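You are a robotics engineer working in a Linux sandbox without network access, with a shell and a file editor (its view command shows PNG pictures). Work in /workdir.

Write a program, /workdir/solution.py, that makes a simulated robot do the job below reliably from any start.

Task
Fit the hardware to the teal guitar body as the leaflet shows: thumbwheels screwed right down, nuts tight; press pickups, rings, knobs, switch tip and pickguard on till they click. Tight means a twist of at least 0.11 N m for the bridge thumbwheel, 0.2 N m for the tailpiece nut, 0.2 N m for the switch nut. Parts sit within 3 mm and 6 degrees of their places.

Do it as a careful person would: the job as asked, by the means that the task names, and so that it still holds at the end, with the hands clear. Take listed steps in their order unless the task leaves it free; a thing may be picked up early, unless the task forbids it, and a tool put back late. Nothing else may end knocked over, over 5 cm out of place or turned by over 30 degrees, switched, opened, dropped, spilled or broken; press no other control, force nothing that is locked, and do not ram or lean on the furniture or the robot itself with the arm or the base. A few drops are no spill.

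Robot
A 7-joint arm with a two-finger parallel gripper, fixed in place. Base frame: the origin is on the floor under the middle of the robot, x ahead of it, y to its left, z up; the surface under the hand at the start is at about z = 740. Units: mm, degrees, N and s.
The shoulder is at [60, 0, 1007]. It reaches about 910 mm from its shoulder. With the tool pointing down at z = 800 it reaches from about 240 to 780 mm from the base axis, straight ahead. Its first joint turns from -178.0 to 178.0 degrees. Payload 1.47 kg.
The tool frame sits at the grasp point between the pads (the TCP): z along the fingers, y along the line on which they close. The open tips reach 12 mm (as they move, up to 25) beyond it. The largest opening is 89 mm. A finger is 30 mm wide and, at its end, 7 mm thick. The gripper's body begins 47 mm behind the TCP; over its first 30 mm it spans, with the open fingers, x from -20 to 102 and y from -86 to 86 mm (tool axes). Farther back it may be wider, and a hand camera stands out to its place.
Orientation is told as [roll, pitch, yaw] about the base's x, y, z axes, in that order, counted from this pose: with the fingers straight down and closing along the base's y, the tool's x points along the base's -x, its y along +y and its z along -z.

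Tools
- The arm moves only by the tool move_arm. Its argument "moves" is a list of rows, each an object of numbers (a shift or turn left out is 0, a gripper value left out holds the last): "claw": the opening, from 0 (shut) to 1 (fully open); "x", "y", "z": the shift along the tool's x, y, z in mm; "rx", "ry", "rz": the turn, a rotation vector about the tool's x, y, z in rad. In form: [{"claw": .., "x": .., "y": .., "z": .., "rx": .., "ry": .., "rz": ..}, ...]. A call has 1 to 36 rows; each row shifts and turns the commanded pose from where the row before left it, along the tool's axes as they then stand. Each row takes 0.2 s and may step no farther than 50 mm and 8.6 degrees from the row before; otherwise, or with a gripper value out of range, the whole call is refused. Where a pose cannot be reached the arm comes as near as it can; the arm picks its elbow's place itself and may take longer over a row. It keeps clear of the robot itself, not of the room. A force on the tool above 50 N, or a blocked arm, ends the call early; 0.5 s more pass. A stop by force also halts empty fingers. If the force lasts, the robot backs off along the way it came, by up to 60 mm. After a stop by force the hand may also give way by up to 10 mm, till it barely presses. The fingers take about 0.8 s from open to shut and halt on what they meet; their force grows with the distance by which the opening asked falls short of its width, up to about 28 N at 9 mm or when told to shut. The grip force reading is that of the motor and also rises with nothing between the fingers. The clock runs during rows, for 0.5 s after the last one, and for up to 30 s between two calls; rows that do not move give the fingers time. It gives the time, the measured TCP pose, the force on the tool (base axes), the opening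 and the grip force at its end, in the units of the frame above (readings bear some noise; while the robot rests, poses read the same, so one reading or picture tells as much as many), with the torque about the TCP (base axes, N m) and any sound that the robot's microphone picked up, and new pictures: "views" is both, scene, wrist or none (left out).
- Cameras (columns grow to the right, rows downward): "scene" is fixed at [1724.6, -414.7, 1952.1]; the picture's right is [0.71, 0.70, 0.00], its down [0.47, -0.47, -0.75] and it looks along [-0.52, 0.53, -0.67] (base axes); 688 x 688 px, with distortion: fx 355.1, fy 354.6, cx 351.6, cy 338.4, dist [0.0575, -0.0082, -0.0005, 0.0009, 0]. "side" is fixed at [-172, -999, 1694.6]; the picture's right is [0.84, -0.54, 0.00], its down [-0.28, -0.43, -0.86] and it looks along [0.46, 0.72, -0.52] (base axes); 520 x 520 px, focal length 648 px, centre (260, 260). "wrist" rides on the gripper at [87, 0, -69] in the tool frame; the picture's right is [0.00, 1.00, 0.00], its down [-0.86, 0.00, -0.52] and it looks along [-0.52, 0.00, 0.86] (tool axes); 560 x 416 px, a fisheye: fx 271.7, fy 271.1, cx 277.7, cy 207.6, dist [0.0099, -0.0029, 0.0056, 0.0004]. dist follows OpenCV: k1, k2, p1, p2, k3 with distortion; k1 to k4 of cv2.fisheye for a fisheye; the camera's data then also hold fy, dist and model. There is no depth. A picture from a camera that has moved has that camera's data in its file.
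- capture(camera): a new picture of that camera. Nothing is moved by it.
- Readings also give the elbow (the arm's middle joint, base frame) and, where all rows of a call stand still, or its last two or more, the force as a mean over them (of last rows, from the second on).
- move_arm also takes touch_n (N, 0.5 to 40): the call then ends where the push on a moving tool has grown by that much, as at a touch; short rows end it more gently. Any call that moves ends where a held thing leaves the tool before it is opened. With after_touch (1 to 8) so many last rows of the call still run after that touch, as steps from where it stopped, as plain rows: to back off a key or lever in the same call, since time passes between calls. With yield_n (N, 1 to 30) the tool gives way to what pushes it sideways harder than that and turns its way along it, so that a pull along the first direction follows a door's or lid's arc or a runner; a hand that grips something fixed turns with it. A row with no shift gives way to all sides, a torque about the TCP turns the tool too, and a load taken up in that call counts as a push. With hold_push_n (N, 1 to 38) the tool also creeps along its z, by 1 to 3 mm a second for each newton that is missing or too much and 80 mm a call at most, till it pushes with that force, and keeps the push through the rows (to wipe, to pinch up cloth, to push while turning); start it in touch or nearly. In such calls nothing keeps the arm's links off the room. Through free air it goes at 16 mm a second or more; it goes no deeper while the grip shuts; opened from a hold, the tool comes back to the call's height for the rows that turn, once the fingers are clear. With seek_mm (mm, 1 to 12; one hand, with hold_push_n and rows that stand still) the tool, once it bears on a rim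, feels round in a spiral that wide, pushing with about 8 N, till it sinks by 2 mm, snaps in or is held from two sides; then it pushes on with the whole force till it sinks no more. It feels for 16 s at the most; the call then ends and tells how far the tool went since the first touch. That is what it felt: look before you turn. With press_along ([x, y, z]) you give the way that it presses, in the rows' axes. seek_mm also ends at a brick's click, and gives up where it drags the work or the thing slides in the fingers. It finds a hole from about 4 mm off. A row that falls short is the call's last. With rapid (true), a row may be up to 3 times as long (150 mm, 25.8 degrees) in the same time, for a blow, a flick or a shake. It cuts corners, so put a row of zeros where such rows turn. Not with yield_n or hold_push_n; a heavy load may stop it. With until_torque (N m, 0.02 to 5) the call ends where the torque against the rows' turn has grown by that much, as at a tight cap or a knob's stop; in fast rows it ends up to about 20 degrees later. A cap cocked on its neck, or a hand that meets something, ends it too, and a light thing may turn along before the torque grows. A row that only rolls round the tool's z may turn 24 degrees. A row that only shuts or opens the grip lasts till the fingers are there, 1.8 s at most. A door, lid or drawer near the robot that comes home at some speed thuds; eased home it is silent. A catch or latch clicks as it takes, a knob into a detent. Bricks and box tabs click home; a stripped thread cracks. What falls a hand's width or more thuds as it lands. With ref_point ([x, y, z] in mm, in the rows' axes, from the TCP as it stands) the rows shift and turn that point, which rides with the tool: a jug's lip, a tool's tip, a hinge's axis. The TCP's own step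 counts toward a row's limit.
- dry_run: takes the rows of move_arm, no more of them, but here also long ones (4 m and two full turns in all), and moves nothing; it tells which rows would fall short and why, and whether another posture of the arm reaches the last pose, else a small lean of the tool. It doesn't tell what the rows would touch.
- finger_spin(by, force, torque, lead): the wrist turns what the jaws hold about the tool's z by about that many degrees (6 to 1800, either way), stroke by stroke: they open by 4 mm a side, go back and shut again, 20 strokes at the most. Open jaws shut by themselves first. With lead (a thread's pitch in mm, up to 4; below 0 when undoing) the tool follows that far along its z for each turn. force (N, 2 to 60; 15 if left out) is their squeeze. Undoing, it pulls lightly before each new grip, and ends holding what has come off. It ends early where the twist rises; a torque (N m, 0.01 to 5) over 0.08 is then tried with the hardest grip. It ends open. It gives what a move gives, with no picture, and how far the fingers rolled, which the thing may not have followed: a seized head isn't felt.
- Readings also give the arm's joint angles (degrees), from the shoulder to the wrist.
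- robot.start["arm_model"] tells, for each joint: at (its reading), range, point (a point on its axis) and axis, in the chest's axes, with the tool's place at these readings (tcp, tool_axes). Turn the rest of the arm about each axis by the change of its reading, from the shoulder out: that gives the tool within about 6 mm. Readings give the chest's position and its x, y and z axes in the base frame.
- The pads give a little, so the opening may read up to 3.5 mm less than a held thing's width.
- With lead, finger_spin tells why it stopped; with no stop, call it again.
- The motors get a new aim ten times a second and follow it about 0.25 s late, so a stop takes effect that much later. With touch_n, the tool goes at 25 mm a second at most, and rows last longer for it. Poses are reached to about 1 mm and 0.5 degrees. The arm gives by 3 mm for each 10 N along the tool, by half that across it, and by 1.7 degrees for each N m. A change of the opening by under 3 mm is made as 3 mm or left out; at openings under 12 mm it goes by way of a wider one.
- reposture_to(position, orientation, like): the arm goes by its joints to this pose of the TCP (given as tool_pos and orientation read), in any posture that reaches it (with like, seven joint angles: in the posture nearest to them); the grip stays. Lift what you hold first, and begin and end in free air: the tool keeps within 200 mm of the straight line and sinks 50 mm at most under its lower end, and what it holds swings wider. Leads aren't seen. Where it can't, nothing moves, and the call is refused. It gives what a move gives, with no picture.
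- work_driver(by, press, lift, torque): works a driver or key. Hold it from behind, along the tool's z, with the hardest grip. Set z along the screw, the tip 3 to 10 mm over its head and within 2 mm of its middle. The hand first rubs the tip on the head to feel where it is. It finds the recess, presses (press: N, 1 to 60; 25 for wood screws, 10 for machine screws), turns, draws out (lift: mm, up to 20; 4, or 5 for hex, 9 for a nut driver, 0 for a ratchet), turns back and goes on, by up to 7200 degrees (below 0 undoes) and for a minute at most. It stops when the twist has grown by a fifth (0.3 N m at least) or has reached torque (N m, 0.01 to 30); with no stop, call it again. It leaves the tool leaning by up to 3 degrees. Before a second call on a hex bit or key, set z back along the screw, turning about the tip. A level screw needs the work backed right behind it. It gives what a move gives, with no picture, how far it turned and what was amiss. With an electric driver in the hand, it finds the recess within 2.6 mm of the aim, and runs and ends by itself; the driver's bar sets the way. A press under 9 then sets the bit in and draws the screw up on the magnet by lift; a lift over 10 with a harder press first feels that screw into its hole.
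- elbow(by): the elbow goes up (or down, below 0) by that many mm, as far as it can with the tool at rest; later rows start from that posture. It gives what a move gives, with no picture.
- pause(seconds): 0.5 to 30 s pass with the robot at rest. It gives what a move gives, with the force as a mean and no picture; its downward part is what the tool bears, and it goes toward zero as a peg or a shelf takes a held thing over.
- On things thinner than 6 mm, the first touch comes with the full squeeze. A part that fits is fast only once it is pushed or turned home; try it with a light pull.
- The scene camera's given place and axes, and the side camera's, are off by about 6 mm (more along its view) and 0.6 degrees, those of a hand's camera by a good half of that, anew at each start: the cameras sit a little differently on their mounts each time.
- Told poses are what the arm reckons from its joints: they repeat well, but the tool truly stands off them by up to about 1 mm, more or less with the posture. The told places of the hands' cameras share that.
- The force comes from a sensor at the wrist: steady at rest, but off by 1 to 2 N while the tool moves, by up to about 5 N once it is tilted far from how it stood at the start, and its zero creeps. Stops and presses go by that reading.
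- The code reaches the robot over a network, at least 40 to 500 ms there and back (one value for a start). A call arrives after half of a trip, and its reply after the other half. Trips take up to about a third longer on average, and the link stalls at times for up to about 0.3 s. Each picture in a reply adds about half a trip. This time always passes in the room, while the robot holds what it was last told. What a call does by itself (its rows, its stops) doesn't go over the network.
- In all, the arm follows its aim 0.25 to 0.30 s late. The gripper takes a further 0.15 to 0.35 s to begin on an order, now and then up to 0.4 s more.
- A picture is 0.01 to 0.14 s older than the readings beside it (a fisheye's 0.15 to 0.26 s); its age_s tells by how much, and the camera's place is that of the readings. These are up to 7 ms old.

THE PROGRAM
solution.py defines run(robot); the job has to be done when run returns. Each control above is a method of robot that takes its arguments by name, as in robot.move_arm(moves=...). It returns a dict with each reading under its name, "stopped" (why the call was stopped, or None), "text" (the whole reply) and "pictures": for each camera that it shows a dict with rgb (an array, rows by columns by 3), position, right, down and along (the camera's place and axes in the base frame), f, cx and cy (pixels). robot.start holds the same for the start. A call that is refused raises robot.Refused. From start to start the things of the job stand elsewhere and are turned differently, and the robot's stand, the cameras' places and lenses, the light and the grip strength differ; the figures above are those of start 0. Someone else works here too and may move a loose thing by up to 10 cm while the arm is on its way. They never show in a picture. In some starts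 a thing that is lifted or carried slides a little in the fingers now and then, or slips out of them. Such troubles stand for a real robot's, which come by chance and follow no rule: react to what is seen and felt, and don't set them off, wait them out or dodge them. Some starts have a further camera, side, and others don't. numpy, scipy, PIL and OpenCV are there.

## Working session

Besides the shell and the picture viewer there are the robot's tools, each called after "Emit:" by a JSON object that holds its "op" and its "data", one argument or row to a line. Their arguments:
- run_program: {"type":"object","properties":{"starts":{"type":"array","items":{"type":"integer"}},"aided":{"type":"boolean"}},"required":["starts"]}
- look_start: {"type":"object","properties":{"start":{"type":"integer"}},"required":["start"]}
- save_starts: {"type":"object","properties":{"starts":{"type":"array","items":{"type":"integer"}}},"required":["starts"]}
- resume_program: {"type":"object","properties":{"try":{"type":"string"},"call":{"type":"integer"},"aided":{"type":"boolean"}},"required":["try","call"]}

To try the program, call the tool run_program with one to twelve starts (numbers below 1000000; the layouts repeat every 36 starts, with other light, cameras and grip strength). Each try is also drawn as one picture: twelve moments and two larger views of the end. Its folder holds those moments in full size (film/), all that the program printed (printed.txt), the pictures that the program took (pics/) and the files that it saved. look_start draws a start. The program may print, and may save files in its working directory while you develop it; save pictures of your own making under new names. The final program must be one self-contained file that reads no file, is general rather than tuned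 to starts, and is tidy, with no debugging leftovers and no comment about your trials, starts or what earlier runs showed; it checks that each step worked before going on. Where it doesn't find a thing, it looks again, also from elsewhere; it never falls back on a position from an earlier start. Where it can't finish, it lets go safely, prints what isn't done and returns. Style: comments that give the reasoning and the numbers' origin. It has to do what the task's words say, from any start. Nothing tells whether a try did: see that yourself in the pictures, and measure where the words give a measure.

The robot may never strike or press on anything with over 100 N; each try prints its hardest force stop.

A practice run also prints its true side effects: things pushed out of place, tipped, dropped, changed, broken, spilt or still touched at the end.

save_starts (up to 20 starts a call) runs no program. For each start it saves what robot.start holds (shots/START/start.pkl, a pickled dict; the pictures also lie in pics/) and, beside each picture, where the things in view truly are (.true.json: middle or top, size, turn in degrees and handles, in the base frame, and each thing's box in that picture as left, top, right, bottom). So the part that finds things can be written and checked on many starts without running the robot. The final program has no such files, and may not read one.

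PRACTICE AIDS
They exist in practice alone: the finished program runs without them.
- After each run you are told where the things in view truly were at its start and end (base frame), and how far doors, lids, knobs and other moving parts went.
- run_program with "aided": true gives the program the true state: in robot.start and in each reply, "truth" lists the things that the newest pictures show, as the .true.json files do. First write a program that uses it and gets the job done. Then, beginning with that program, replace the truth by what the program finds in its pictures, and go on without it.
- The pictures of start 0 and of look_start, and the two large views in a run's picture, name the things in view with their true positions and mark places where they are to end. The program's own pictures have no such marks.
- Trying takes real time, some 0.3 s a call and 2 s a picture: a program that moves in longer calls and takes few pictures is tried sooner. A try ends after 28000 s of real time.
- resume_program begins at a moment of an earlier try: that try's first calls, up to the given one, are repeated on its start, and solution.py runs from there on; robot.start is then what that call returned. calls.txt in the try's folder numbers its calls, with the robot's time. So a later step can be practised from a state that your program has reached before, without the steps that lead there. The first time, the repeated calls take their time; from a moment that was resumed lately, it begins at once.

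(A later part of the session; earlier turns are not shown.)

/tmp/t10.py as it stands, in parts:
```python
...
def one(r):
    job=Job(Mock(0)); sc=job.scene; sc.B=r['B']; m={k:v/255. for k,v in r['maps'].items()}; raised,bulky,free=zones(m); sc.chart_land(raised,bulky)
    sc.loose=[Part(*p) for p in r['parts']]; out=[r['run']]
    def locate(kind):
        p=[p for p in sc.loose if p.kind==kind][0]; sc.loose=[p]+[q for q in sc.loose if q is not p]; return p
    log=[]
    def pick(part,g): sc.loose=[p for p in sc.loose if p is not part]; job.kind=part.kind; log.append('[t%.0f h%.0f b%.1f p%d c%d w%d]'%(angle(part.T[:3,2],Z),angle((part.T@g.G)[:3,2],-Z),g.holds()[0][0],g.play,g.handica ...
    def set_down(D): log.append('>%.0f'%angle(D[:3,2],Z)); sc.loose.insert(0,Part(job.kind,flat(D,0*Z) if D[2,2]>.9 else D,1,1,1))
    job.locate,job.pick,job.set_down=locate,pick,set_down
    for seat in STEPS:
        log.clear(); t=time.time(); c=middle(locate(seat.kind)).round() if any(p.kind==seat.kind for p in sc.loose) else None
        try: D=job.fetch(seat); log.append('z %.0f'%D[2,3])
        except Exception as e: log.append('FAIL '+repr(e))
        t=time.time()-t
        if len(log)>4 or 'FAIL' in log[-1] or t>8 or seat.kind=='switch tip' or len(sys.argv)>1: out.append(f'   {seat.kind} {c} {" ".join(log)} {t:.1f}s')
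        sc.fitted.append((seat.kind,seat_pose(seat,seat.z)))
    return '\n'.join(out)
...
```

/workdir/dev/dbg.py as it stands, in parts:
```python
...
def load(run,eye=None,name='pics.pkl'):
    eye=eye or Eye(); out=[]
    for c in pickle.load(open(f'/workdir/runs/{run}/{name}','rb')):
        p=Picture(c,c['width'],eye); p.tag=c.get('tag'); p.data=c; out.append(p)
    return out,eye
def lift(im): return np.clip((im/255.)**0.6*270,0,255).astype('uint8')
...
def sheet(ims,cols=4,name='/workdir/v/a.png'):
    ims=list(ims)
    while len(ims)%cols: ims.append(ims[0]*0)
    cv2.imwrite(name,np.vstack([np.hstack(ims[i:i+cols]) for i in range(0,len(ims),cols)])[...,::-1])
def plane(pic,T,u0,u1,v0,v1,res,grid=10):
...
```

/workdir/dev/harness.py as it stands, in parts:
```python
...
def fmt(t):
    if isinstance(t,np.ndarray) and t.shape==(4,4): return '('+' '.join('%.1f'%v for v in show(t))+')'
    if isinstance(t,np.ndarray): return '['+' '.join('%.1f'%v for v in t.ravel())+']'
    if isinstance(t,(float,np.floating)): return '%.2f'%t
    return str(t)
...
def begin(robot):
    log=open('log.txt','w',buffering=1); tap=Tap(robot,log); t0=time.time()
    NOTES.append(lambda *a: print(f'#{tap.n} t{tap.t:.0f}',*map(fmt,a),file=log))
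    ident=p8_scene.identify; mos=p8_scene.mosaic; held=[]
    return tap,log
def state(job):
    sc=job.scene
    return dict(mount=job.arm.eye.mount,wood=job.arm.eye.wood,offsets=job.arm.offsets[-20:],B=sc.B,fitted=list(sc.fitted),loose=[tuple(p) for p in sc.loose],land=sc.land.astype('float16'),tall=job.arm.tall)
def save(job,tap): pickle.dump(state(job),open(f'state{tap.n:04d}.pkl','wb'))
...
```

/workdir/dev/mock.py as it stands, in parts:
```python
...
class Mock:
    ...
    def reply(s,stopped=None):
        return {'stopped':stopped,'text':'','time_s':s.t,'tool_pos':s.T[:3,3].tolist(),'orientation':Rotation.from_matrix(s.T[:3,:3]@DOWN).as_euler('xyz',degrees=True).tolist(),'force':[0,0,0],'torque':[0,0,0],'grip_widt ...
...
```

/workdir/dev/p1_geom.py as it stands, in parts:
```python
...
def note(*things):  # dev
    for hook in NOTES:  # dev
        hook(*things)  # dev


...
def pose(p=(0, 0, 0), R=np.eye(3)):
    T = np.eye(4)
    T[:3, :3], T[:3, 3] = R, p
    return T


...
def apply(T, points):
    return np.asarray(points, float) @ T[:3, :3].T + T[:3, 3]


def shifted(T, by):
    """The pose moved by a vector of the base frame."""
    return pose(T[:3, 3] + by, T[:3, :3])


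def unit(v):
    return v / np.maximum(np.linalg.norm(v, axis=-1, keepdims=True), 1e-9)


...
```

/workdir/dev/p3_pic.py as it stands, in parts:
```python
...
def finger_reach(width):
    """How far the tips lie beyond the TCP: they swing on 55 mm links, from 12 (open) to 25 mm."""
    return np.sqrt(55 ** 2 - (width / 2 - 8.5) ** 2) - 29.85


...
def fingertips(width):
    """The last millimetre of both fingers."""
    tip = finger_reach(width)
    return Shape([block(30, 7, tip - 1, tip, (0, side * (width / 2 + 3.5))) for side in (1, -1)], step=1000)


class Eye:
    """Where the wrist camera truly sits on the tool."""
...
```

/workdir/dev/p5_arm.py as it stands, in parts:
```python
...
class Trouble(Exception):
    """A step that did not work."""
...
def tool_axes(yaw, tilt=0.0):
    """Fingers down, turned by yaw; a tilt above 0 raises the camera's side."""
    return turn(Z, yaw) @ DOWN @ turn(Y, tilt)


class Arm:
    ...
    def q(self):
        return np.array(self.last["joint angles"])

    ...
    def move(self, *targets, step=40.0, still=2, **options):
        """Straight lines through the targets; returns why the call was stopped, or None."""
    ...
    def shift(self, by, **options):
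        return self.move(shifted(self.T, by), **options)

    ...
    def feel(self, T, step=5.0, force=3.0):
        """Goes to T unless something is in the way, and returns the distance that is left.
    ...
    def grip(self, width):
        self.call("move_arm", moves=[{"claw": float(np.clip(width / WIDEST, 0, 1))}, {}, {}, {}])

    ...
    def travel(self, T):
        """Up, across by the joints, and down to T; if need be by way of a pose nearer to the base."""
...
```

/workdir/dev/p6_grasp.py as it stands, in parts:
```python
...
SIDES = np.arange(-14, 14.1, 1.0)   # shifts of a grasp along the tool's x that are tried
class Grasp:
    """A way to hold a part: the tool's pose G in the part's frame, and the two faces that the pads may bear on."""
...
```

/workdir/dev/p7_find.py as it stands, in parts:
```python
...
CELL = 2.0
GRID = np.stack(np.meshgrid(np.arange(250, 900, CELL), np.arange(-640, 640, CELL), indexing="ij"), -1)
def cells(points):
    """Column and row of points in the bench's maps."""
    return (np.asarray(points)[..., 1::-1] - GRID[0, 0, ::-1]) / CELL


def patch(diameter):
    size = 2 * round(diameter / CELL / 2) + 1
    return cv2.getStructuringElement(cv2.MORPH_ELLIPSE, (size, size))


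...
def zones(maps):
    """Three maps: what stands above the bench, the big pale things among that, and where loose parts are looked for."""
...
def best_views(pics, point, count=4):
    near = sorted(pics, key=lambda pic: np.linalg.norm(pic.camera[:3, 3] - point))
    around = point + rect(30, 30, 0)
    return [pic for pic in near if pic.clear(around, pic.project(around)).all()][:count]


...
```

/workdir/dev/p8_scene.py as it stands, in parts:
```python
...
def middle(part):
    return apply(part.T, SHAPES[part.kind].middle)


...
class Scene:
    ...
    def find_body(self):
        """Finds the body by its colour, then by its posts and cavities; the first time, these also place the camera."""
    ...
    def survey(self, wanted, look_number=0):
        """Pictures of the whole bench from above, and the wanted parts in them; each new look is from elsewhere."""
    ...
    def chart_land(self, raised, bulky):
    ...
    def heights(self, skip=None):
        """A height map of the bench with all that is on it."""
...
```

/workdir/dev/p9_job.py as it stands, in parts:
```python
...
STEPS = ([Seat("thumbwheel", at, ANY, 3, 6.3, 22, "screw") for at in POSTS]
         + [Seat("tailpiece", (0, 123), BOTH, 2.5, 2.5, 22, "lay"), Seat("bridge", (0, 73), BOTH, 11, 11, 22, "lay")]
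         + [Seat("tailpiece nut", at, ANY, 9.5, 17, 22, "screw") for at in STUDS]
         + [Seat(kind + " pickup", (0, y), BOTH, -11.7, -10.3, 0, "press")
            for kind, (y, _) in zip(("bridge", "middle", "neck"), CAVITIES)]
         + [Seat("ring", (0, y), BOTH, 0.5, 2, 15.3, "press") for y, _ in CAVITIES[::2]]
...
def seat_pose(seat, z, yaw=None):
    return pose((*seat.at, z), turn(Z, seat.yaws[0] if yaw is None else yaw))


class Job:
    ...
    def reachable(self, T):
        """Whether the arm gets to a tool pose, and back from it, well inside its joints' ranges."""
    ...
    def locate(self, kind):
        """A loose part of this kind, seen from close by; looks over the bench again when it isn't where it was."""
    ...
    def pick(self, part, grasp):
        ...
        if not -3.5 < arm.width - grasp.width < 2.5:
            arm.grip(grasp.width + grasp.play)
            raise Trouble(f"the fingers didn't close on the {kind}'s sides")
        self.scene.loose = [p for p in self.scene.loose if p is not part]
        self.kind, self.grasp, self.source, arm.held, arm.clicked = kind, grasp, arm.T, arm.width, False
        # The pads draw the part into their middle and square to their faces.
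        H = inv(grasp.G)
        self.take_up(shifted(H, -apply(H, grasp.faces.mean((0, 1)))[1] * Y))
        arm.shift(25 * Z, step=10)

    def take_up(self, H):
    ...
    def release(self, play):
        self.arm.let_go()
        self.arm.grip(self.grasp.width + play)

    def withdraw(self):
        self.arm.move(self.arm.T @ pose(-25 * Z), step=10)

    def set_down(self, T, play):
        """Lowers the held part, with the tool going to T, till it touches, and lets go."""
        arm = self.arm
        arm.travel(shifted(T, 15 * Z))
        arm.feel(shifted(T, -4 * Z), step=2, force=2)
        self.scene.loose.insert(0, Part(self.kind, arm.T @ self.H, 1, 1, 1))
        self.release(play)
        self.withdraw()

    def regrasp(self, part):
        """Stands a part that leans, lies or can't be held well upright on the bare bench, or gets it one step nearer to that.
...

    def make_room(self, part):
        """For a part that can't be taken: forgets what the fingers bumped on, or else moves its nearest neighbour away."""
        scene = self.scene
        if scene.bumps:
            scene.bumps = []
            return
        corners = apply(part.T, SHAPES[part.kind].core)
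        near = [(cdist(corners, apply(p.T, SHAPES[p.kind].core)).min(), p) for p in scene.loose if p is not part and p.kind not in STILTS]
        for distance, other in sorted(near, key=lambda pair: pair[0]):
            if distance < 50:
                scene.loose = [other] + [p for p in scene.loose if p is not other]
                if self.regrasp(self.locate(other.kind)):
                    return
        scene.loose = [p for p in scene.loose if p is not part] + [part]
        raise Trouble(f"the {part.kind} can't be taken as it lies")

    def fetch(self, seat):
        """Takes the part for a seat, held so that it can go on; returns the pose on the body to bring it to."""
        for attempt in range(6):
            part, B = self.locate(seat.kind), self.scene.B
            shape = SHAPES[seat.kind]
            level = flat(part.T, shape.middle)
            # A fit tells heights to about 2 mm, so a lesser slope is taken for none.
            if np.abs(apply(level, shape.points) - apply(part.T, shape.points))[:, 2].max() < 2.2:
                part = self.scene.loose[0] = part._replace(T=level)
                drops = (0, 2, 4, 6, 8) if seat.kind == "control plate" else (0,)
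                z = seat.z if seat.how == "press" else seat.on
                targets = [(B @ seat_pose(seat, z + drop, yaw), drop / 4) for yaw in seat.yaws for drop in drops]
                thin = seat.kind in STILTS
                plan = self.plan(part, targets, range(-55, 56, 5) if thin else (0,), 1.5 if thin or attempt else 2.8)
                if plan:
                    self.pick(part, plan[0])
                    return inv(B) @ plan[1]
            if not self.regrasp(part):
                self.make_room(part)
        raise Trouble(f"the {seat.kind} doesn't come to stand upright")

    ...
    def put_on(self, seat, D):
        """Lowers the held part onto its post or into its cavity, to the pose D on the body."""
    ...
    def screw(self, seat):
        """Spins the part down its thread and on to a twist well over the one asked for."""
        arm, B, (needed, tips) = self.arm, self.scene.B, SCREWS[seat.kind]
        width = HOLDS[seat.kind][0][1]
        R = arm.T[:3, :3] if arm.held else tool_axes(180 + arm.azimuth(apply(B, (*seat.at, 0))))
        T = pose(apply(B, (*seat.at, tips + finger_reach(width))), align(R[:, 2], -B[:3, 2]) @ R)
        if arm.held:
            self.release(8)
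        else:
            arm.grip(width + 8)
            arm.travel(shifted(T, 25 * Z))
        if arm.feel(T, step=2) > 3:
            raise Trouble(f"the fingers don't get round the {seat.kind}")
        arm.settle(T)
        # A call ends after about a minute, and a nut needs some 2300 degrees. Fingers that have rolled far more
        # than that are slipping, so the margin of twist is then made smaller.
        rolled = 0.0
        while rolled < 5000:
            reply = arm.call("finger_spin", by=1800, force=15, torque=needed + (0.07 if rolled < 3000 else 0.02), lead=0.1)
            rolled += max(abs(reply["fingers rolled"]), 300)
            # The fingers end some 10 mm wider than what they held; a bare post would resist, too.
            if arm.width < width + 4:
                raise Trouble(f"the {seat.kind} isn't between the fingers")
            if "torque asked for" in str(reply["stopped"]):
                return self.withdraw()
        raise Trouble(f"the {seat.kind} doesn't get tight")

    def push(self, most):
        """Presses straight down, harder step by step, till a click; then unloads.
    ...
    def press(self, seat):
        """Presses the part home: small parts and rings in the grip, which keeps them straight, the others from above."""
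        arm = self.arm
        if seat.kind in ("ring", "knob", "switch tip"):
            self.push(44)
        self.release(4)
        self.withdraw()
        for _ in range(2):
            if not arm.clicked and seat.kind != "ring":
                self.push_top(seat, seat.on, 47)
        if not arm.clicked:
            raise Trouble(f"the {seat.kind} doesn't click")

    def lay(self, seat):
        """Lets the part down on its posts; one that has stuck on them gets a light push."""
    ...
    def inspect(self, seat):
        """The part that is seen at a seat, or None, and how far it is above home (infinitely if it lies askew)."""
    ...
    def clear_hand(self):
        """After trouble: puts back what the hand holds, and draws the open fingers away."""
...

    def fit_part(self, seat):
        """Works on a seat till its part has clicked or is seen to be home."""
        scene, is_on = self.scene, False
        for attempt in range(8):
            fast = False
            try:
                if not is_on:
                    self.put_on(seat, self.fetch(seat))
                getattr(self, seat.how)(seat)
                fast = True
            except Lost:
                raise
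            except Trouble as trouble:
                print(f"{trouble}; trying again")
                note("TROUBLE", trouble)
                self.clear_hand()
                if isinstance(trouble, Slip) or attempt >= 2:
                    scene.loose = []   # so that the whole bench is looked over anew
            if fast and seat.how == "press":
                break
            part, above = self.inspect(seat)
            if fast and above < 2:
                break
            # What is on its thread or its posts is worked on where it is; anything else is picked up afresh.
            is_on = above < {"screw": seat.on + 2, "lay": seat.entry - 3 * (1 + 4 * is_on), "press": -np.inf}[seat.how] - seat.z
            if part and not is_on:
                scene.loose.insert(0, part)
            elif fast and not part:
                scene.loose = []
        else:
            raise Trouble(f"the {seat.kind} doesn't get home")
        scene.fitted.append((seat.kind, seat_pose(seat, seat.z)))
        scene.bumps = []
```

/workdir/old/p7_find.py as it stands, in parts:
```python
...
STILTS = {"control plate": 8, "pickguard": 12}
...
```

```bash
cd /workdir; python - <<'E'
def sub(f,a,b):
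    s=open(f).read(); assert s.count(a)==1,(f,a,s.count(a)); open(f,'w').write(s.replace(a,b))
f='dev/p9_job.py'
sub(f,"        arm.shift(25 * Z, step=10)\n","""        if arm.feel(shifted(arm.T, 25 * Z), step=10, force=8) > 10:
            self.release(grasp.play)
            raise Trouble(f"the {kind} is stuck")
""")
sub(f,'''        """Spins the part down its thread and on to a twist well over the one asked for."""''','''        """Spins the part down its thread and on to a twist well over the one asked for.

        Returns whether it took the whole thread's turns, at 300 degrees a millimetre or more, to get there.
        """''')
sub(f,"                return self.withdraw()\n","                self.withdraw()\n                return rolled > 270 * (seat.on - seat.z)\n")
sub(f,'''rolled += max(abs(reply["fingers rolled"]), 300)''','''rolled += max(abs(reply.get("fingers rolled", 1000)), 100)
            note("spin", list(reply), arm.T[:3, 3] - T[:3, 3])''')
sub(f,'''            raise Trouble(f"the {seat.kind} doesn't click")
''','''            raise Trouble(f"the {seat.kind} doesn't click")
        return True
''')
s=open(f).read(); a=s.index("    def fit_part(self, seat):")
s=s[:a]+'''    def fit_part(self, seat):
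        """Works on a seat till its part is felt, heard or seen to be home."""
        scene, is_on = self.scene, False
        for attempt in range(8):
            went_well = False
            try:
                if not is_on:
                    self.put_on(seat, self.fetch(seat))
                if getattr(self, seat.how)(seat):
                    break
                went_well = True
            except Lost:
                raise
            except Trouble as trouble:
                print(f"{trouble}; trying again")
                note("TROUBLE", trouble)
                self.clear_hand()
                if isinstance(trouble, Slip) or attempt >= 2:
                    scene.loose = []   # so that the whole bench is looked over anew
            part, above = self.inspect(seat)
            if went_well and above < 2:
                break
            # What is on its thread is screwed on, and what has stuck on its posts gets one push. Anything else is picked up afresh.
            highest = {"screw": seat.on + 2, "lay": 0 if is_on else seat.entry - 3, "press": -np.inf}[seat.how]
            is_on = seat.z + above < highest
            if part and not is_on:
                scene.loose.insert(0, part)
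            elif went_well and not part:
                scene.loose = []
        else:
            raise Trouble(f"the {seat.kind} doesn't get home")
        scene.fitted.append((seat.kind, seat_pose(seat, seat.z)))
        scene.bumps = []

    def assemble(self):
        scene = self.scene
        if scene.B is None:
            scene.find_body()
        for seat in STEPS[len(scene.fitted):]:
            note("=====", seat.kind, self)
            self.fit_part(seat)

    def park(self):
        """Empty, open and well away from the work."""
        self.clear_hand()
        self.arm.travel(pose((400, 0, 1000), tool_axes(180)))
        self.arm.grip(WIDEST)


def run(robot):
    job = Job(robot)
    for stage in (job.assemble, job.park):
        try:
            stage()
        except Trouble as trouble:
            print(f"Stopped: {trouble}.")
    left = [seat.kind for seat in STEPS[len(job.scene.fitted):]]
    print("Not fitted: " + ", ".join(left) + "." if left else "All the hardware is fitted.")
'''
open(f,'w').write(s)
f='dev/harness.py'
sub(f,"    NOTES.append(lambda *a: print(f'#{tap.n} t{tap.t:.0f}',*map(fmt,a),file=log))\n    ident=p8_scene.identify; mos=p8_scene.mosaic; held=[]\n",'''    def hook(*a):
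        if a[0]=='=====': save(a[-1],tap); a=a[:-1]+('real %.0f cpu %.0f MB %d'%(time.time()-t0,time.process_time(),resource.getrusage(0).ru_maxrss//1024),)
        if a[0]=='hand':
            T=a[-1]; m=apply(T,SHAPES[a[1]].middle); near=sorted(tap.truth or [],key=lambda t:np.linalg.norm(t['centre']-m))
            a=a[:-1]+((np.array(near[0]['centre'])-m,near[0]['tilt']) if near and np.linalg.norm(near[0]['centre']-m)<25 else ())
        if a[0]=='spin' and tap.n>130: a=a[:1]+a[2:]
        print(f'#{tap.n} t{tap.t:.0f}',*map(fmt,a),file=log)
    NOTES.append(hook)
''')
E
cat > solution.py <<'E'
import sys; sys.path.insert(0,'/workdir/dev')
from harness import *
import p9_job
def run(robot):
    tap,log=begin(robot); sys.stdout=log
    try: p9_job.run(tap)
    except Exception: traceback.print_exc(file=log)
E
cat > /tmp/t10b.py <<'E'
import re
s=open('/tmp/t10.py').read()
s=s.replace("def set_down(D): log","def set_down(D,play): log").replace("job.kind=part.kind;","job.kind=part.kind; job.H=np.eye(4);")
open('/tmp/t10.py','w').write(s)
E
python /tmp/t10b.py; time python /tmp/t10.py 2>&1 | cut -c1-200 | grep -v 'switch tip.*z 1[78]'
```

```text
014_start123
014_start41
   bridge [651. 197. 746.] [t89 h35 b8.3 p4 c1 w12] >90 [t90 h30 b13.3 p8 c0 w14] >12 [t0 h0 b13.0 p8 c0 w14] z 11 2.1s
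014_start46
   knob [494. 433. 751.] [t89 h1 b7.3 p8 c1 w18] >90 [t90 h55 b6.7 p8 c0 w22] >12 [t0 h0 b15.0 p8 c0 w22] z 6 3.7s
014_start56
   knob [530. 435. 751.] [t90 h3 b6.4 p8 c1 w18] >90 [t90 h65 b4.8 p8 c0 w22] >0 [t0 h0 b14.0 p8 c0 w22] z 6 3.5s
   switch tip [796. 555. 753.] FAIL Trouble("the switch tip can't be taken as it lies") 3.6s
014_start74
014_start99
015_start360
   neck pickup [ 339. -303.  754.] [t179 h31 b14.5 p8 c1 w70] >90 [t90 h55 b14.6 p8 c1 w70] >0 [t0 h0 b10.6 p8 c0 w38] z -12 4.7s
015_start361
015_start362
015_start363
015_start364
015_start365
   bridge [651. 198. 746.] [t89 h30 b7.1 p4 c1 w12] >90 [t90 h30 b13.3 p8 c0 w14] >12 [t0 h0 b13.0 p8 c0 w14] z 11 2.6s
015_start366
015_start367
   knob [606. 380. 751.] [t90 h0 b7.2 p8 c1 w18] >90 [t90 h70 b6.4 p8 c0 w22] >0 [t0 h0 b14.0 p8 c0 w22] z 6 3.6s
015_start368
   switch tip [500. 484. 745.] FAIL Trouble("the switch tip can't be taken as it lies") 3.6s
015_start369
015_start370
   knob [494. 434. 751.] [t92 h13 b5.9 p8 c0 w22] >90 [t90 h65 b4.8 p8 c0 w22] >0 [t0 h0 b14.0 p8 c0 w22] z 6 3.6s
015_start371
real	1m17.932s
user	2m31.511s
sys	0m0.598s
```

```bash
cd /workdir; cat > /tmp/t11.py <<'E'
import sys; sys.path.insert(0,'/workdir/dev')
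from harness import *
from mock import Mock
import dbg
R={r['run']:r for r in pickle.load(open('/tmp/survey.pkl','rb'))}
r=R[sys.argv[1]]; c=np.array(eval(sys.argv[2]),float)
job=Job(Mock(0)); sc=job.scene; sc.B=r['B']; m={k:v/255. for k,v in r['maps'].items()}; raised,bulky,free=zones(m); sc.chart_land(raised,bulky)
st=pickle.load(open(f'/workdir/runs/{sys.argv[1]}/state.pkl','rb')); eye=Eye(); eye.mount=st['mount']
pics,_=dbg.load(sys.argv[1],eye); ims=[]
for p in best_views(pics,c,3):
    im=dbg.plane(p,pose((*c[:2],748)),-60,60,-60,60,0.3,grid=10)
    mk=(sc.land>741).astype('uint8'); cs,_=cv2.findContours(mk,cv2.RETR_LIST,cv2.CHAIN_APPROX_NONE)
    for k in cs:
        xy=GRID[k[:,0,1],k[:,0,0]]-c[:2]; q=np.c_[(xy[:,0]+60)/.3,(60-xy[:,1])/.3]
        cv2.polylines(im,[q.astype('int32')],True,(0,255,0),1)
    ims.append(im)
for p in best_views(pics,c,3): ims.append(dbg.lift(p.rgb[:400,80:480]))
dbg.sheet(ims,3)
print([(p[0],fmt(p[1])) for p in r['parts'] if np.linalg.norm(p[1][:3,3]-c)<40])
E
python /tmp/t11.py 015_start368 500,484,745
```

```text
[('switch tip', '(492.8 476.3 745.1 90.7 7.4 136.5)')]
```

View /workdir/v/a.png

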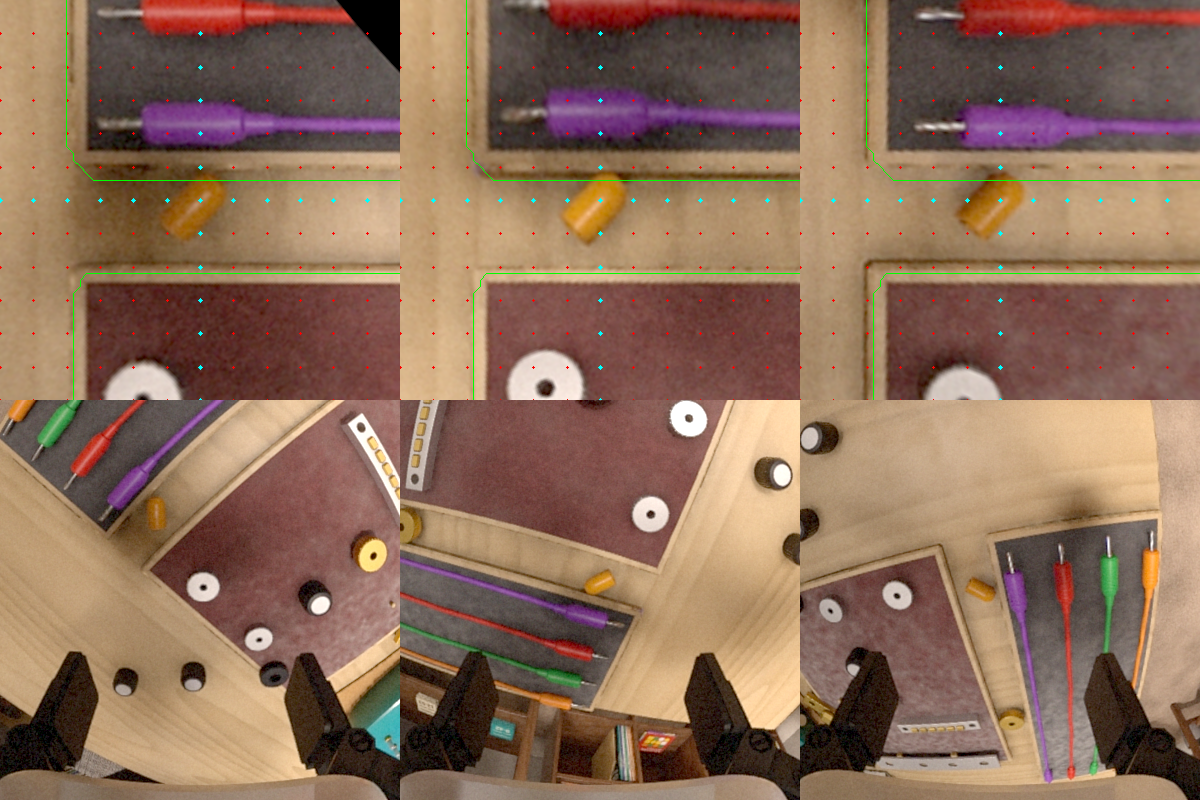

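```bash
cd /workdir; python - <<'E'
def sub(f,a,b):
    s=open(f).read(); assert s.count(a)==1,(f,a,s.count(a)); open(f,'w').write(s.replace(a,b))
f='dev/p9_job.py'
s=open(f).read(); a=s.index("    def make_room(self, part):"); b=s.index("    def fetch(self, seat):")
s=s[:a]+'''    def sweep(self, part):
        """Slides a part that is hemmed in to where there is more room, with the edge of the shut fingers.

        Returns whether there was a lane for that.
        """
        arm, scene, centre = self.arm, self.scene, middle(part)
        corners, chart = apply(part.T, SHAPES[part.kind].points), scene.heights(part)
        level = corners[:, 2].min() + 3
        room = np.minimum(ndimage.distance_transform_edt(chart < level) * CELL, 55)
        points, fingers = np.dstack([GRID, chart])[chart > level], Grasp(np.eye(4), 0, None)
        best, most = None, read(room, centre) + 8
        for yaw, side in itertools.product(range(0, 360, 15), (0, -3, 3, -6, 6)):
            R = tool_axes(yaw)
            # The camera trails or leads, whichever the wrist allows; the fingers, 30 mm wide, come down 4 mm behind the part.
            for way in (R[:, 0], -R[:, 0]):
                start = np.r_[centre[:2], level + finger_reach(0)] + side * R[:, 1] + (((corners - centre) @ way).min() - 19) * way
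                for length in range(0, 301, 20):
                    T, there = pose(start + length * way, R), centre + (length - 4) * way
                    near = points[np.abs(points[:, :2] - T[:2, 3]).max(1) < 160]
                    if not 330 < there[0] < 780 or abs(there[1]) > 600 or fingers.room(T, near, 0)[len(SIDES) // 2] < 0:
                        break
                    gain = read(room, there) - length / 20 - abs(side) / 3
                    if gain > most and self.reachable(T) and self.reachable(pose(start, R)):
                        best, most = (pose(start, R), T), gain
        note("sweep", part.kind, most, *(best or ()))
        if best is None:
            return False
        start, end = best
        arm.grip(0)
        arm.travel(shifted(start, 25 * Z))
        if arm.feel(start) > 2:
            scene.bumps.append((fingertips(0), arm.T))
            raise Trouble(f"the fingers don't get behind the {part.kind}")
        arm.feel(end, force=6)
        moved = (arm.T[:3, 3] - start[:3, 3]) * (1, 1, 0)
        scene.loose[0] = part._replace(T=shifted(part.T, moved - 4 * unit(moved)))
        arm.move(shifted(arm.T, -3 * unit(moved)), shifted(arm.T, 25 * Z - 3 * unit(moved)), step=10)
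        return True

    def make_room(self, part):
        """For a part that can't be taken: moves a neighbour away, or slides the part into the open."""
        scene, core = self.scene, apply(part.T, SHAPES[part.kind].core)
        near = [p for p in scene.loose[1:] if p.kind not in STILTS and cdist(core, apply(p.T, SHAPES[p.kind].core)).min() < 25]
        if not self.sweep(part):
            for other in near:
                scene.loose = [other] + [p for p in scene.loose if p is not other]
                if self.regrasp(self.locate(other.kind)):
                    return
            # A new look may tell the pose better, and another part of the kind may go first.
            scene.loose, scene.bumps = sorted(scene.loose, key=lambda p: p is part), []
            raise Trouble(f"the {part.kind} can't be taken as it lies")

'''+s[b:]
open(f,'w').write(s)
sub('dev/p7_find.py',"def patch(diameter):",'''def read(chart, point):
    """A map's value at a point."""
    return chart[tuple(np.clip(np.round(cells(point)[::-1]).astype(int), 0, np.subtract(chart.shape, 1)))]


def patch(diameter):''')
s=open('/tmp/t10.py').read()
s=s.replace("    for seat in STEPS:","    NOTES[:]=[lambda *a: a[0]=='sweep' and log.append('sweep %s %.0f %s'%(a[1],a[2],[x[:3,3].round() for x in a[3:]]))]\n    for seat in STEPS:")
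open('/tmp/t10.py','w').write(s)
E
time python /tmp/t10.py 368 2>&1 | cut -c1-250
```

```text
015_start368
   thumbwheel [486. 427. 751.] [t0 h0 b6.3 p8 c0 w22] z 6 0.1s
   thumbwheel [486. 364. 752.] [t0 h0 b6.7 p8 c0 w22] z 6 0.1s
   tailpiece [626. 281. 754.] [t0 h0 b10.3 p8 c0 w20] z 2 0.1s
   bridge [634. 404. 754.] [t0 h0 b9.2 p8 c0 w14] z 11 0.1s
   tailpiece nut [592. 364. 754.] [t0 h0 b10.2 p8 c0 w25] z 17 0.1s
   tailpiece nut [648. 478. 745.] [t0 h15 b5.3 p8 c0 w25] >0 [t0 h0 b10.5 p8 c0 w25] z 17 0.9s
   bridge pickup [ 429. -214.  758.] [t15 h15 b14.3 p8 c0 w38] >0 [t0 h0 b11.2 p8 c0 w38] z -12 0.2s
   middle pickup [ 500. -302.  758.] [t88 h53 b9.8 p8 c1 w70] >0 [t0 h0 b11.2 p8 c0 w18] z -12 0.3s
   neck pickup [ 478. -404.  762.] [t0 h0 b11.0 p8 c0 w38] z -12 0.1s
   ring [ 613. -281.  752.] [t0 h0 b6.8 p8 c1 w82] z 0 0.1s
   ring [ 612. -371.  753.] [t0 h0 b7.6 p8 c1 w82] z 0 0.1s
   control plate [719. 364. 758.] [t0 h15 b6.8 p8 c0 w32] z 6 1.9s
   switch nut [470. 321. 753.] [t0 h0 b7.9 p8 c0 w26] z 9 0.1s
   knob [365. 404. 749.] [t0 h0 b13.8 p8 c0 w22] z 6 0.1s
   knob [417. 367. 749.] [t0 h0 b14.0 p8 c0 w22] z 6 0.1s
   knob [539. 365. 757.] [t0 h0 b13.8 p8 c0 w22] z 6 0.1s
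   switch tip [500. 484. 745.] sweep switch tip 49 [array([528., 481., 766.]), array([428., 481., 766.])] [t91 h3 b5.4 p8 c1 w20] >90 [t90 h55 b3.2 p8 c0 w12] >12 [t0 h0 b15.0 p8 c0 w12] z 18 8.2s
   pickguard [ 702. -329.  762.] [t0 h10 b8.6 p8 c0 w41] z 9 0.1s
real	0m13.401s
user	0m13.247s
sys	0m0.135s
```

Emit:
{"op": "run_program", "data": {
  "starts": [432,433,434,435,437,439,440,441],
  "aided": true
}}

```text
start 432: the program ran to its end; ended at 1223 s after 402 calls; force stops 0; side effects: none; picture: runs/019_start432/film.png
truly, at the start (base frame, mm): guitar body middle [608.0, 37.0, 777.0], turned -90.0 degrees; guitar bridge middle [633.0, 405.0, 755.0], turned 0.0 degrees; tailpiece middle [670.0, 330.0, 756.0], turned 0.0 degrees; control plate middle [718.0, 365.0, 757.0], turned -90.0 degrees; bridge thumbwheel middle [485.0, 427.0, 752.0], turned -90.0 degrees; bridge thumbwheel middle [485.0, 365.0, 752.0], turned -90.0 degrees; tailpiece nut middle [635.0, 478.0, 746.0], turned 2.0 degrees; tailpiece nut middle [599.0, 350.0, 754.0], turned -89.0 degrees; neck pickup middle [339.0, -305.0, 753.0], turned 146.0 degrees; middle pickup middle [497.0, -235.0, 757.0], turned 82.0 degrees; bridge pickup middle [512.0, -315.0, 761.0], turned -90.0 degrees; pickup ring middle [612.0, -280.0, 752.0], turned -90.0 degrees; pickup ring middle [612.0, -370.0, 752.0], turned -90.0 degrees; switch nut middle [485.0, 303.0, 752.0], turned -90.0 degrees; switch tip middle [625.0, 308.0, 754.0], turned -104.0 degrees; dome knob middle [324.0, 440.0, 749.0], turned -4.0 degrees
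truly, at the end (base frame, mm): guitar body middle [607.0, 37.0, 777.0], turned -90.0 degrees; guitar bridge middle [613.0, 113.0, 802.0], turned -90.0 degrees; tailpiece middle [612.0, 164.0, 795.0], turned 90.0 degrees; control plate middle [718.0, 365.0, 757.0], turned -90.0 degrees; bridge thumbwheel middle [575.0, 113.0, 791.0], turned 116.0 degrees; bridge thumbwheel middle [649.0, 113.0, 791.0], turned -77.0 degrees; tailpiece nut middle [635.0, 478.0, 746.0], turned 2.0 degrees; tailpiece nut middle [599.0, 350.0, 754.0], turned -89.0 degrees; neck pickup middle [339.0, -305.0, 753.0], turned 146.0 degrees; middle pickup middle [497.0, -235.0, 757.0], turned 82.0 degrees; bridge pickup middle [512.0, -315.0, 761.0], turned -90.0 degrees; pickup ring middle [612.0, -280.0, 752.0], turned -90.0 degrees; pickup ring middle [612.0, -370.0, 752.0], turned -90.0 degrees; switch nut middle [485.0, 303.0, 752.0], turned -90.0 degrees; switch tip middle [625.0, 308.0, 754.0], turned -104.0 degrees; dome knob middle [324.0, 440.0, 749.0], turned -4.0 degrees

start 433: the program ran to its end; ended at 2587 s after 1097 calls; force stops 0; side effects: none; picture: runs/019_start433/film.png
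truly, at the start (base frame, mm): guitar body middle [609.0, -77.0, 777.0], turned -90.0 degrees; guitar bridge middle [648.0, 257.0, 755.0], turned -171.0 degrees; tailpiece middle [617.0, 156.0, 754.0], turned 79.0 degrees; control plate middle [718.0, 265.0, 757.0], turned -90.0 degrees; bridge thumbwheel middle [524.0, 372.0, 749.0], turned 9.0 degrees; bridge thumbwheel middle [485.0, 265.0, 752.0], turned -90.0 degrees; tailpiece nut middle [611.0, 353.0, 754.0], turned 158.0 degrees; tailpiece nut middle [591.0, 265.0, 754.0], turned -90.0 degrees; neck pickup middle [443.0, -521.0, 758.0], turned -5.0 degrees; middle pickup middle [516.0, -309.0, 756.0], turned 90.0 degrees; bridge pickup middle [431.0, -340.0, 757.0], turned 22.0 degrees; pickup ring middle [612.0, -380.0, 752.0], turned -90.0 degrees; pickup ring middle [598.0, -467.0, 752.0], turned 8.0 degrees; switch nut middle [441.0, 141.0, 744.0], turned 155.0 degrees; switch tip middle [674.0, 326.0, 754.0], turned 58.0 degrees; dome knob middle [427.0, 367.0, 749.0], turned -60.0 degrees
truly, at the end (base frame, mm): guitar body middle [608.0, -77.0, 777.0], turned -90.0 degrees; guitar bridge middle [614.0, -1.0, 802.0], turned -90.0 degrees; tailpiece middle [615.0, 49.0, 795.0], turned -90.0 degrees; control plate middle [520.0, -23.0, 785.0], turned -91.0 degrees; bridge thumbwheel middle [651.0, -1.0, 791.0], turned -39.0 degrees; bridge thumbwheel middle [577.0, -1.0, 791.0], turned 21.0 degrees; tailpiece nut middle [655.0, 49.0, 800.0], turned 165.0 degrees; tailpiece nut middle [573.0, 49.0, 800.0], turned -62.0 degrees; neck pickup middle [613.0, -163.0, 786.0], turned -90.0 degrees; middle pickup middle [613.0, -106.0, 786.0], turned -90.0 degrees; bridge pickup middle [613.0, -49.0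, 786.0], turned 90.0 degrees; pickup ring middle [613.0, -49.0, 789.0], turned -90.0 degrees; pickup ring middle [613.0, -163.0, 789.0], turned -90.0 degrees; switch nut middle [519.0, -88.0, 791.0], turned -161.0 degrees; switch tip middle [519.0, -88.0, 812.0], turned 65.0 degrees; dome knob middle [520.0, 4.0, 800.0], turned -66.0 degrees

start 434: the program ran to its end; ended at 1043 s after 295 calls; force stops 0; side effects: none; picture: runs/019_start434/film.png
truly, at the start (base frame, mm): guitar body middle [609.0, 23.0, 777.0], turned -90.0 degrees; guitar bridge middle [633.0, 405.0, 755.0], turned 0.0 degrees; tailpiece middle [672.0, 357.0, 756.0], turned 178.0 degrees; control plate middle [718.0, 365.0, 757.0], turned -90.0 degrees; bridge thumbwheel middle [490.0, 470.0, 750.0], turned -60.0 degrees; bridge thumbwheel middle [485.0, 365.0, 752.0], turned -90.0 degrees; tailpiece nut middle [590.0, 455.0, 754.0], turned 80.0 degrees; tailpiece nut middle [621.0, 292.0, 754.0], turned -177.0 degrees; neck pickup middle [512.0, -387.0, 761.0], turned -90.0 degrees; middle pickup middle [488.0, -247.0, 757.0], turned 111.0 degrees; bridge pickup middle [420.0, -281.0, 753.0], turned -160.0 degrees; pickup ring middle [612.0, -280.0, 752.0], turned -90.0 degrees; pickup ring middle [612.0, -370.0, 752.0], turned -90.0 degrees; switch nut middle [496.0, 259.0, 750.0], turned -152.0 degrees; switch tip middle [659.0, 447.0, 754.0], turned -135.0 degrees; dome knob middle [407.0, 402.0, 749.0], turned 119.0 degrees
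truly, at the end (base frame, mm): guitar body middle [608.0, 23.0, 777.0], turned -90.0 degrees; guitar bridge middle [633.0, 405.0, 755.0], turned 0.0 degrees; tailpiece middle [672.0, 357.0, 756.0], turned 178.0 degrees; control plate middle [718.0, 365.0, 757.0], turned -90.0 degrees; bridge thumbwheel middle [649.0, 100.0, 791.0], turned 38.0 degrees; bridge thumbwheel middle [575.0, 99.0, 791.0], turned 120.0 degrees; tailpiece nut middle [590.0, 455.0, 754.0], turned 80.0 degrees; tailpiece nut middle [621.0, 292.0, 754.0], turned -177.0 degrees; neck pickup middle [512.0, -387.0, 761.0], turned -90.0 degrees; middle pickup middle [488.0, -247.0, 757.0], turned 111.0 degrees; bridge pickup middle [420.0, -281.0, 753.0], turned -160.0 degrees; pickup ring middle [612.0, -280.0, 752.0], turned -90.0 degrees; pickup ring middle [612.0, -370.0, 752.0], turned -90.0 degrees; switch nut middle [496.0, 259.0, 750.0], turned -152.0 degrees; switch tip middle [659.0, 447.0, 754.0], turned -135.0 degrees; dome knob middle [407.0, 402.0, 749.0], turned 119.0 degrees

start 435: the program ran to its end; ended at 2175 s after 1101 calls; force stops 0; side effects: none; picture: runs/019_start435/film.png
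truly, at the start (base frame, mm): guitar body middle [659.0, 23.0, 777.0], turned -90.0 degrees; guitar bridge middle [683.0, 405.0, 755.0], turned 0.0 degrees; tailpiece middle [720.0, 330.0, 756.0], turned 0.0 degrees; control plate middle [768.0, 365.0, 757.0], turned -90.0 degrees; bridge thumbwheel middle [535.0, 427.0, 752.0], turned -90.0 degrees; bridge thumbwheel middle [528.0, 342.0, 752.0], turned -122.0 degrees; tailpiece nut middle [641.0, 427.0, 754.0], turned -90.0 degrees; tailpiece nut middle [660.0, 278.0, 754.0], turned -41.0 degrees; neck pickup middle [430.0, -400.0, 753.0], turned 45.0 degrees; middle pickup middle [476.0, -294.0, 749.0], turned 33.0 degrees; bridge pickup middle [562.0, -315.0, 761.0], turned -90.0 degrees; pickup ring middle [665.0, -238.0, 752.0], turned -128.0 degrees; pickup ring middle [662.0, -370.0, 752.0], turned -90.0 degrees; switch nut middle [520.0, 247.0, 744.0], turned -151.0 degrees; switch tip middle [643.0, 322.0, 754.0], turned -90.0 degrees; dome knob middle [575.0, 450.0, 757.0], turned 56.0 degrees
truly, at the end (base frame, mm): guitar body middle [660.0, 23.0, 777.0], turned -90.0 degrees; guitar bridge middle [665.0, 99.0, 802.0], turned -90.0 degrees; tailpiece middle [665.0, 148.0, 795.0], turned -90.0 degrees; control plate middle [768.0, 365.0, 757.0], turned -90.0 degrees; bridge thumbwheel middle [627.0, 99.0, 791.0], turned 19.0 degrees; bridge thumbwheel middle [701.0, 99.0, 791.0], turned -164.0 degrees; tailpiece nut middle [705.0, 149.0, 800.0], turned 86.0 degrees; tailpiece nut middle [623.0, 149.0, 800.0], turned -98.0 degrees; neck pickup middle [664.0, -63.0, 786.0], turned 90.0 degrees; middle pickup middle [664.0, -6.0, 786.0], turned 90.0 degrees; bridge pickup middle [664.0, 51.0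, 786.0], turned -90.0 degrees; pickup ring middle [665.0, 51.0, 790.0], turned -90.0 degrees; pickup ring middle [662.0, -370.0, 752.0], turned -90.0 degrees; switch nut middle [520.0, 247.0, 744.0], turned -151.0 degrees; switch tip middle [643.0, 322.0, 754.0], turned -90.0 degrees; dome knob middle [575.0, 450.0, 757.0], turned 56.0 degrees

start 437: the program ran to its end; ended at 1562 s after 821 calls; force stops 0; side effects: none; picture: runs/019_start437/film.png
truly, at the start (base frame, mm): guitar body middle [659.0, -27.0, 777.0], turned -90.0 degrees; guitar bridge middle [652.0, 196.0, 747.0], turned 85.0 degrees; tailpiece middle [720.0, 280.0, 756.0], turned 0.0 degrees; control plate middle [768.0, 315.0, 757.0], turned -90.0 degrees; bridge thumbwheel middle [535.0, 377.0, 752.0], turned -90.0 degrees; bridge thumbwheel middle [535.0, 315.0, 752.0], turned -90.0 degrees; tailpiece nut middle [641.0, 377.0, 754.0], turned -90.0 degrees; tailpiece nut middle [671.0, 309.0, 754.0], turned -70.0 degrees; neck pickup middle [564.0, -408.0, 761.0], turned 8.0 degrees; middle pickup middle [492.0, -280.0, 754.0], turned 180.0 degrees; bridge pickup middle [472.0, -345.0, 753.0], turned -82.0 degrees; pickup ring middle [654.0, -304.0, 752.0], turned 24.0 degrees; pickup ring middle [662.0, -420.0, 752.0], turned -90.0 degrees; switch nut middle [509.0, 208.0, 749.0], turned 152.0 degrees; switch tip middle [713.0, 401.0, 754.0], turned 60.0 degrees; dome knob middle [576.0, 379.0, 757.0], turned -11.0 degrees
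truly, at the end (base frame, mm): guitar body middle [659.0, -28.0, 777.0], turned -90.0 degrees; guitar bridge middle [400.0, 0.0, 784.0], turned -89.0 degrees; tailpiece middle [665.0, 98.0, 795.0], turned -90.0 degrees; control plate middle [768.0, 315.0, 757.0], turned -90.0 degrees; bridge thumbwheel middle [627.0, 48.0, 791.0], turned 9.0 degrees; bridge thumbwheel middle [701.0, 48.0, 791.0], turned 115.0 degrees; tailpiece nut middle [641.0, 377.0, 754.0], turned -90.0 degrees; tailpiece nut middle [671.0, 309.0, 754.0], turned -70.0 degrees; neck pickup middle [564.0, -408.0, 761.0], turned 8.0 degrees; middle pickup middle [492.0, -280.0, 754.0], turned 180.0 degrees; bridge pickup middle [472.0, -345.0, 753.0], turned -82.0 degrees; pickup ring middle [654.0, -304.0, 752.0], turned 24.0 degrees; pickup ring middle [662.0, -420.0, 752.0], turned -90.0 degrees; switch nut middle [509.0, 208.0, 749.0], turned 152.0 degrees; switch tip middle [713.0, 401.0, 754.0], turned 60.0 degrees; dome knob middle [576.0, 379.0, 757.0], turned -11.0 degrees

start 439: the program ran to its end; ended at 2450 s after 1287 calls; force stops 0; side effects: none; picture: runs/019_start439/film.png
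truly, at the start (base frame, mm): guitar body middle [659.0, -77.0, 777.0], turned -90.0 degrees; guitar bridge middle [683.0, 305.0, 755.0], turned 0.0 degrees; tailpiece middle [720.0, 230.0, 756.0], turned 0.0 degrees; control plate middle [768.0, 265.0, 757.0], turned -90.0 degrees; bridge thumbwheel middle [535.0, 327.0, 752.0], turned -90.0 degrees; bridge thumbwheel middle [546.0, 247.0, 752.0], turned -43.0 degrees; tailpiece nut middle [718.0, 378.0, 752.0], turned -1.0 degrees; tailpiece nut middle [641.0, 265.0, 754.0], turned -90.0 degrees; neck pickup middle [526.0, -491.0, 761.0], turned 95.0 degrees; middle pickup middle [471.0, -408.0, 749.0], turned 80.0 degrees; bridge pickup middle [473.0, -309.0, 753.0], turned 16.0 degrees; pickup ring middle [657.0, -350.0, 752.0], turned 109.0 degrees; pickup ring middle [662.0, -470.0, 752.0], turned -90.0 degrees; switch nut middle [505.0, 203.0, 751.0], turned 105.0 degrees; switch tip middle [682.0, 224.0, 754.0], turned 179.0 degrees; dome knob middle [605.0, 379.0, 751.0], turned 1.0 degrees
truly, at the end (base frame, mm): guitar body middle [659.0, -78.0, 777.0], turned -90.0 degrees; guitar bridge middle [664.0, -2.0, 802.0], turned -90.0 degrees; tailpiece middle [664.0, 48.0, 795.0], turned 91.0 degrees; control plate middle [768.0, 265.0, 757.0], turned -90.0 degrees; bridge thumbwheel middle [700.0, -2.0, 791.0], turned 112.0 degrees; bridge thumbwheel middle [626.0, -2.0, 791.0], turned 172.0 degrees; tailpiece nut middle [704.0, 48.0, 800.0], turned -149.0 degrees; tailpiece nut middle [622.0, 48.0, 800.0], turned -98.0 degrees; neck pickup middle [664.0, -164.0, 786.0], turned 90.0 degrees; middle pickup middle [664.0, -107.0, 786.0], turned 91.0 degrees; bridge pickup middle [664.0, -50.0, 786.0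], turned 90.0 degrees; pickup ring middle [664.0, -50.0, 790.0], turned 90.0 degrees; pickup ring middle [662.0, -470.0, 752.0], turned -90.0 degrees; switch nut middle [505.0, 203.0, 750.0], turned 105.0 degrees; switch tip middle [682.0, 224.0, 754.0], turned 179.0 degrees; dome knob middle [605.0, 379.0, 751.0], turned 1.0 degrees

start 440: the program ran to its end; ended at 1701 s after 722 calls; force stops 0; side effects: none; picture: runs/019_start440/film.png
truly, at the start (base frame, mm): guitar body middle [609.0, 23.0, 777.0], turned -90.0 degrees; guitar bridge middle [633.0, 405.0, 755.0], turned 0.0 degrees; tailpiece middle [625.0, 282.0, 756.0], turned 128.0 degrees; control plate middle [718.0, 365.0, 757.0], turned -90.0 degrees; bridge thumbwheel middle [485.0, 427.0, 752.0], turned -90.0 degrees; bridge thumbwheel middle [485.0, 365.0, 752.0], turned -90.0 degrees; tailpiece nut middle [646.0, 479.0, 746.0], turned 171.0 degrees; tailpiece nut middle [591.0, 365.0, 754.0], turned -90.0 degrees; neck pickup middle [478.0, -403.0, 761.0], turned 104.0 degrees; middle pickup middle [499.0, -301.0, 757.0], turned -164.0 degrees; bridge pickup middle [428.0, -213.0, 757.0], turned 102.0 degrees; pickup ring middle [612.0, -280.0, 752.0], turned -90.0 degrees; pickup ring middle [612.0, -370.0, 752.0], turned -90.0 degrees; switch nut middle [470.0, 321.0, 752.0], turned 43.0 degrees; switch tip middle [498.0, 483.0, 746.0], turned 137.0 degrees; dome knob middle [365.0, 404.0, 749.0], turned -153.0 degrees
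truly, at the end (base frame, mm): guitar body middle [607.0, 22.0, 777.0], turned -89.0 degrees; guitar bridge middle [612.0, 99.0, 802.0], turned 90.0 degrees; tailpiece middle [611.0, 147.0, 795.0], turned 91.0 degrees; control plate middle [718.0, 365.0, 757.0], turned -90.0 degrees; bridge thumbwheel middle [648.0, 99.0, 791.0], turned 76.0 degrees; bridge thumbwheel middle [574.0, 98.0, 791.0], turned 58.0 degrees; tailpiece nut middle [646.0, 479.0, 746.0], turned 171.0 degrees; tailpiece nut middle [569.0, 148.0, 800.0], turned -5.0 degrees; neck pickup middle [478.0, -403.0, 761.0], turned 104.0 degrees; middle pickup middle [499.0, -301.0, 757.0], turned -164.0 degrees; bridge pickup middle [428.0, -213.0, 757.0], turned 102.0 degrees; pickup ring middle [612.0, -280.0, 752.0], turned -90.0 degrees; pickup ring middle [612.0, -370.0, 752.0], turned -90.0 degrees; switch nut middle [470.0, 321.0, 752.0], turned 43.0 degrees; switch tip middle [498.0, 483.0, 746.0], turned 137.0 degrees; dome knob middle [365.0, 404.0, 749.0], turned -153.0 degrees

start 441: the program ran to its end; ended at 1025 s after 494 calls; force stops 0; side effects: none; picture: runs/019_start441/film.png
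truly, at the start (base frame, mm): guitar body middle [609.0, -77.0, 777.0], turned -90.0 degrees; guitar bridge middle [691.0, 377.0, 747.0], turned -92.0 degrees; tailpiece middle [670.0, 230.0, 756.0], turned 0.0 degrees; control plate middle [718.0, 265.0, 757.0], turned -90.0 degrees; bridge thumbwheel middle [499.0, 363.0, 752.0], turned 36.0 degrees; bridge thumbwheel middle [485.0, 265.0, 752.0], turned -90.0 degrees; tailpiece nut middle [582.0, 348.0, 754.0], turned 81.0 degrees; tailpiece nut middle [606.0, 221.0, 754.0], turned 121.0 degrees; neck pickup middle [394.0, -400.0, 753.0], turned 88.0 degrees; middle pickup middle [422.0, -326.0, 749.0], turned -157.0 degrees; bridge pickup middle [507.0, -340.0, 761.0], turned -92.0 degrees; pickup ring middle [612.0, -380.0, 752.0], turned -90.0 degrees; pickup ring middle [612.0, -470.0, 752.0], turned -90.0 degrees; switch nut middle [501.0, 184.0, 752.0], turned 84.0 degrees; switch tip middle [637.0, 180.0, 754.0], turned 75.0 degrees; dome knob middle [350.0, 309.0, 749.0], turned 84.0 degrees
truly, at the end (base frame, mm): guitar body middle [608.0, -77.0, 777.0], turned -90.0 degrees; guitar bridge middle [352.0, 2.0, 784.0], turned -31.0 degrees; tailpiece middle [613.0, 49.0, 795.0], turned -90.0 degrees; control plate middle [718.0, 265.0, 757.0], turned -90.0 degrees; bridge thumbwheel middle [650.0, -1.0, 791.0], turned 33.0 degrees; bridge thumbwheel middle [576.0, -2.0, 791.0], turned -139.0 degrees; tailpiece nut middle [582.0, 348.0, 754.0], turned 81.0 degrees; tailpiece nut middle [606.0, 221.0, 754.0], turned 121.0 degrees; neck pickup middle [394.0, -400.0, 753.0], turned 88.0 degrees; middle pickup middle [422.0, -326.0, 749.0], turned -157.0 degrees; bridge pickup middle [507.0, -340.0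, 761.0], turned -92.0 degrees; pickup ring middle [612.0, -380.0, 752.0], turned -90.0 degrees; pickup ring middle [612.0, -470.0, 752.0], turned -90.0 degrees; switch nut middle [501.0, 184.0, 752.0], turned 84.0 degrees; switch tip middle [637.0, 180.0, 754.0], turned 76.0 degrees; dome knob middle [350.0, 309.0, 749.0], turned 84.0 degrees
```

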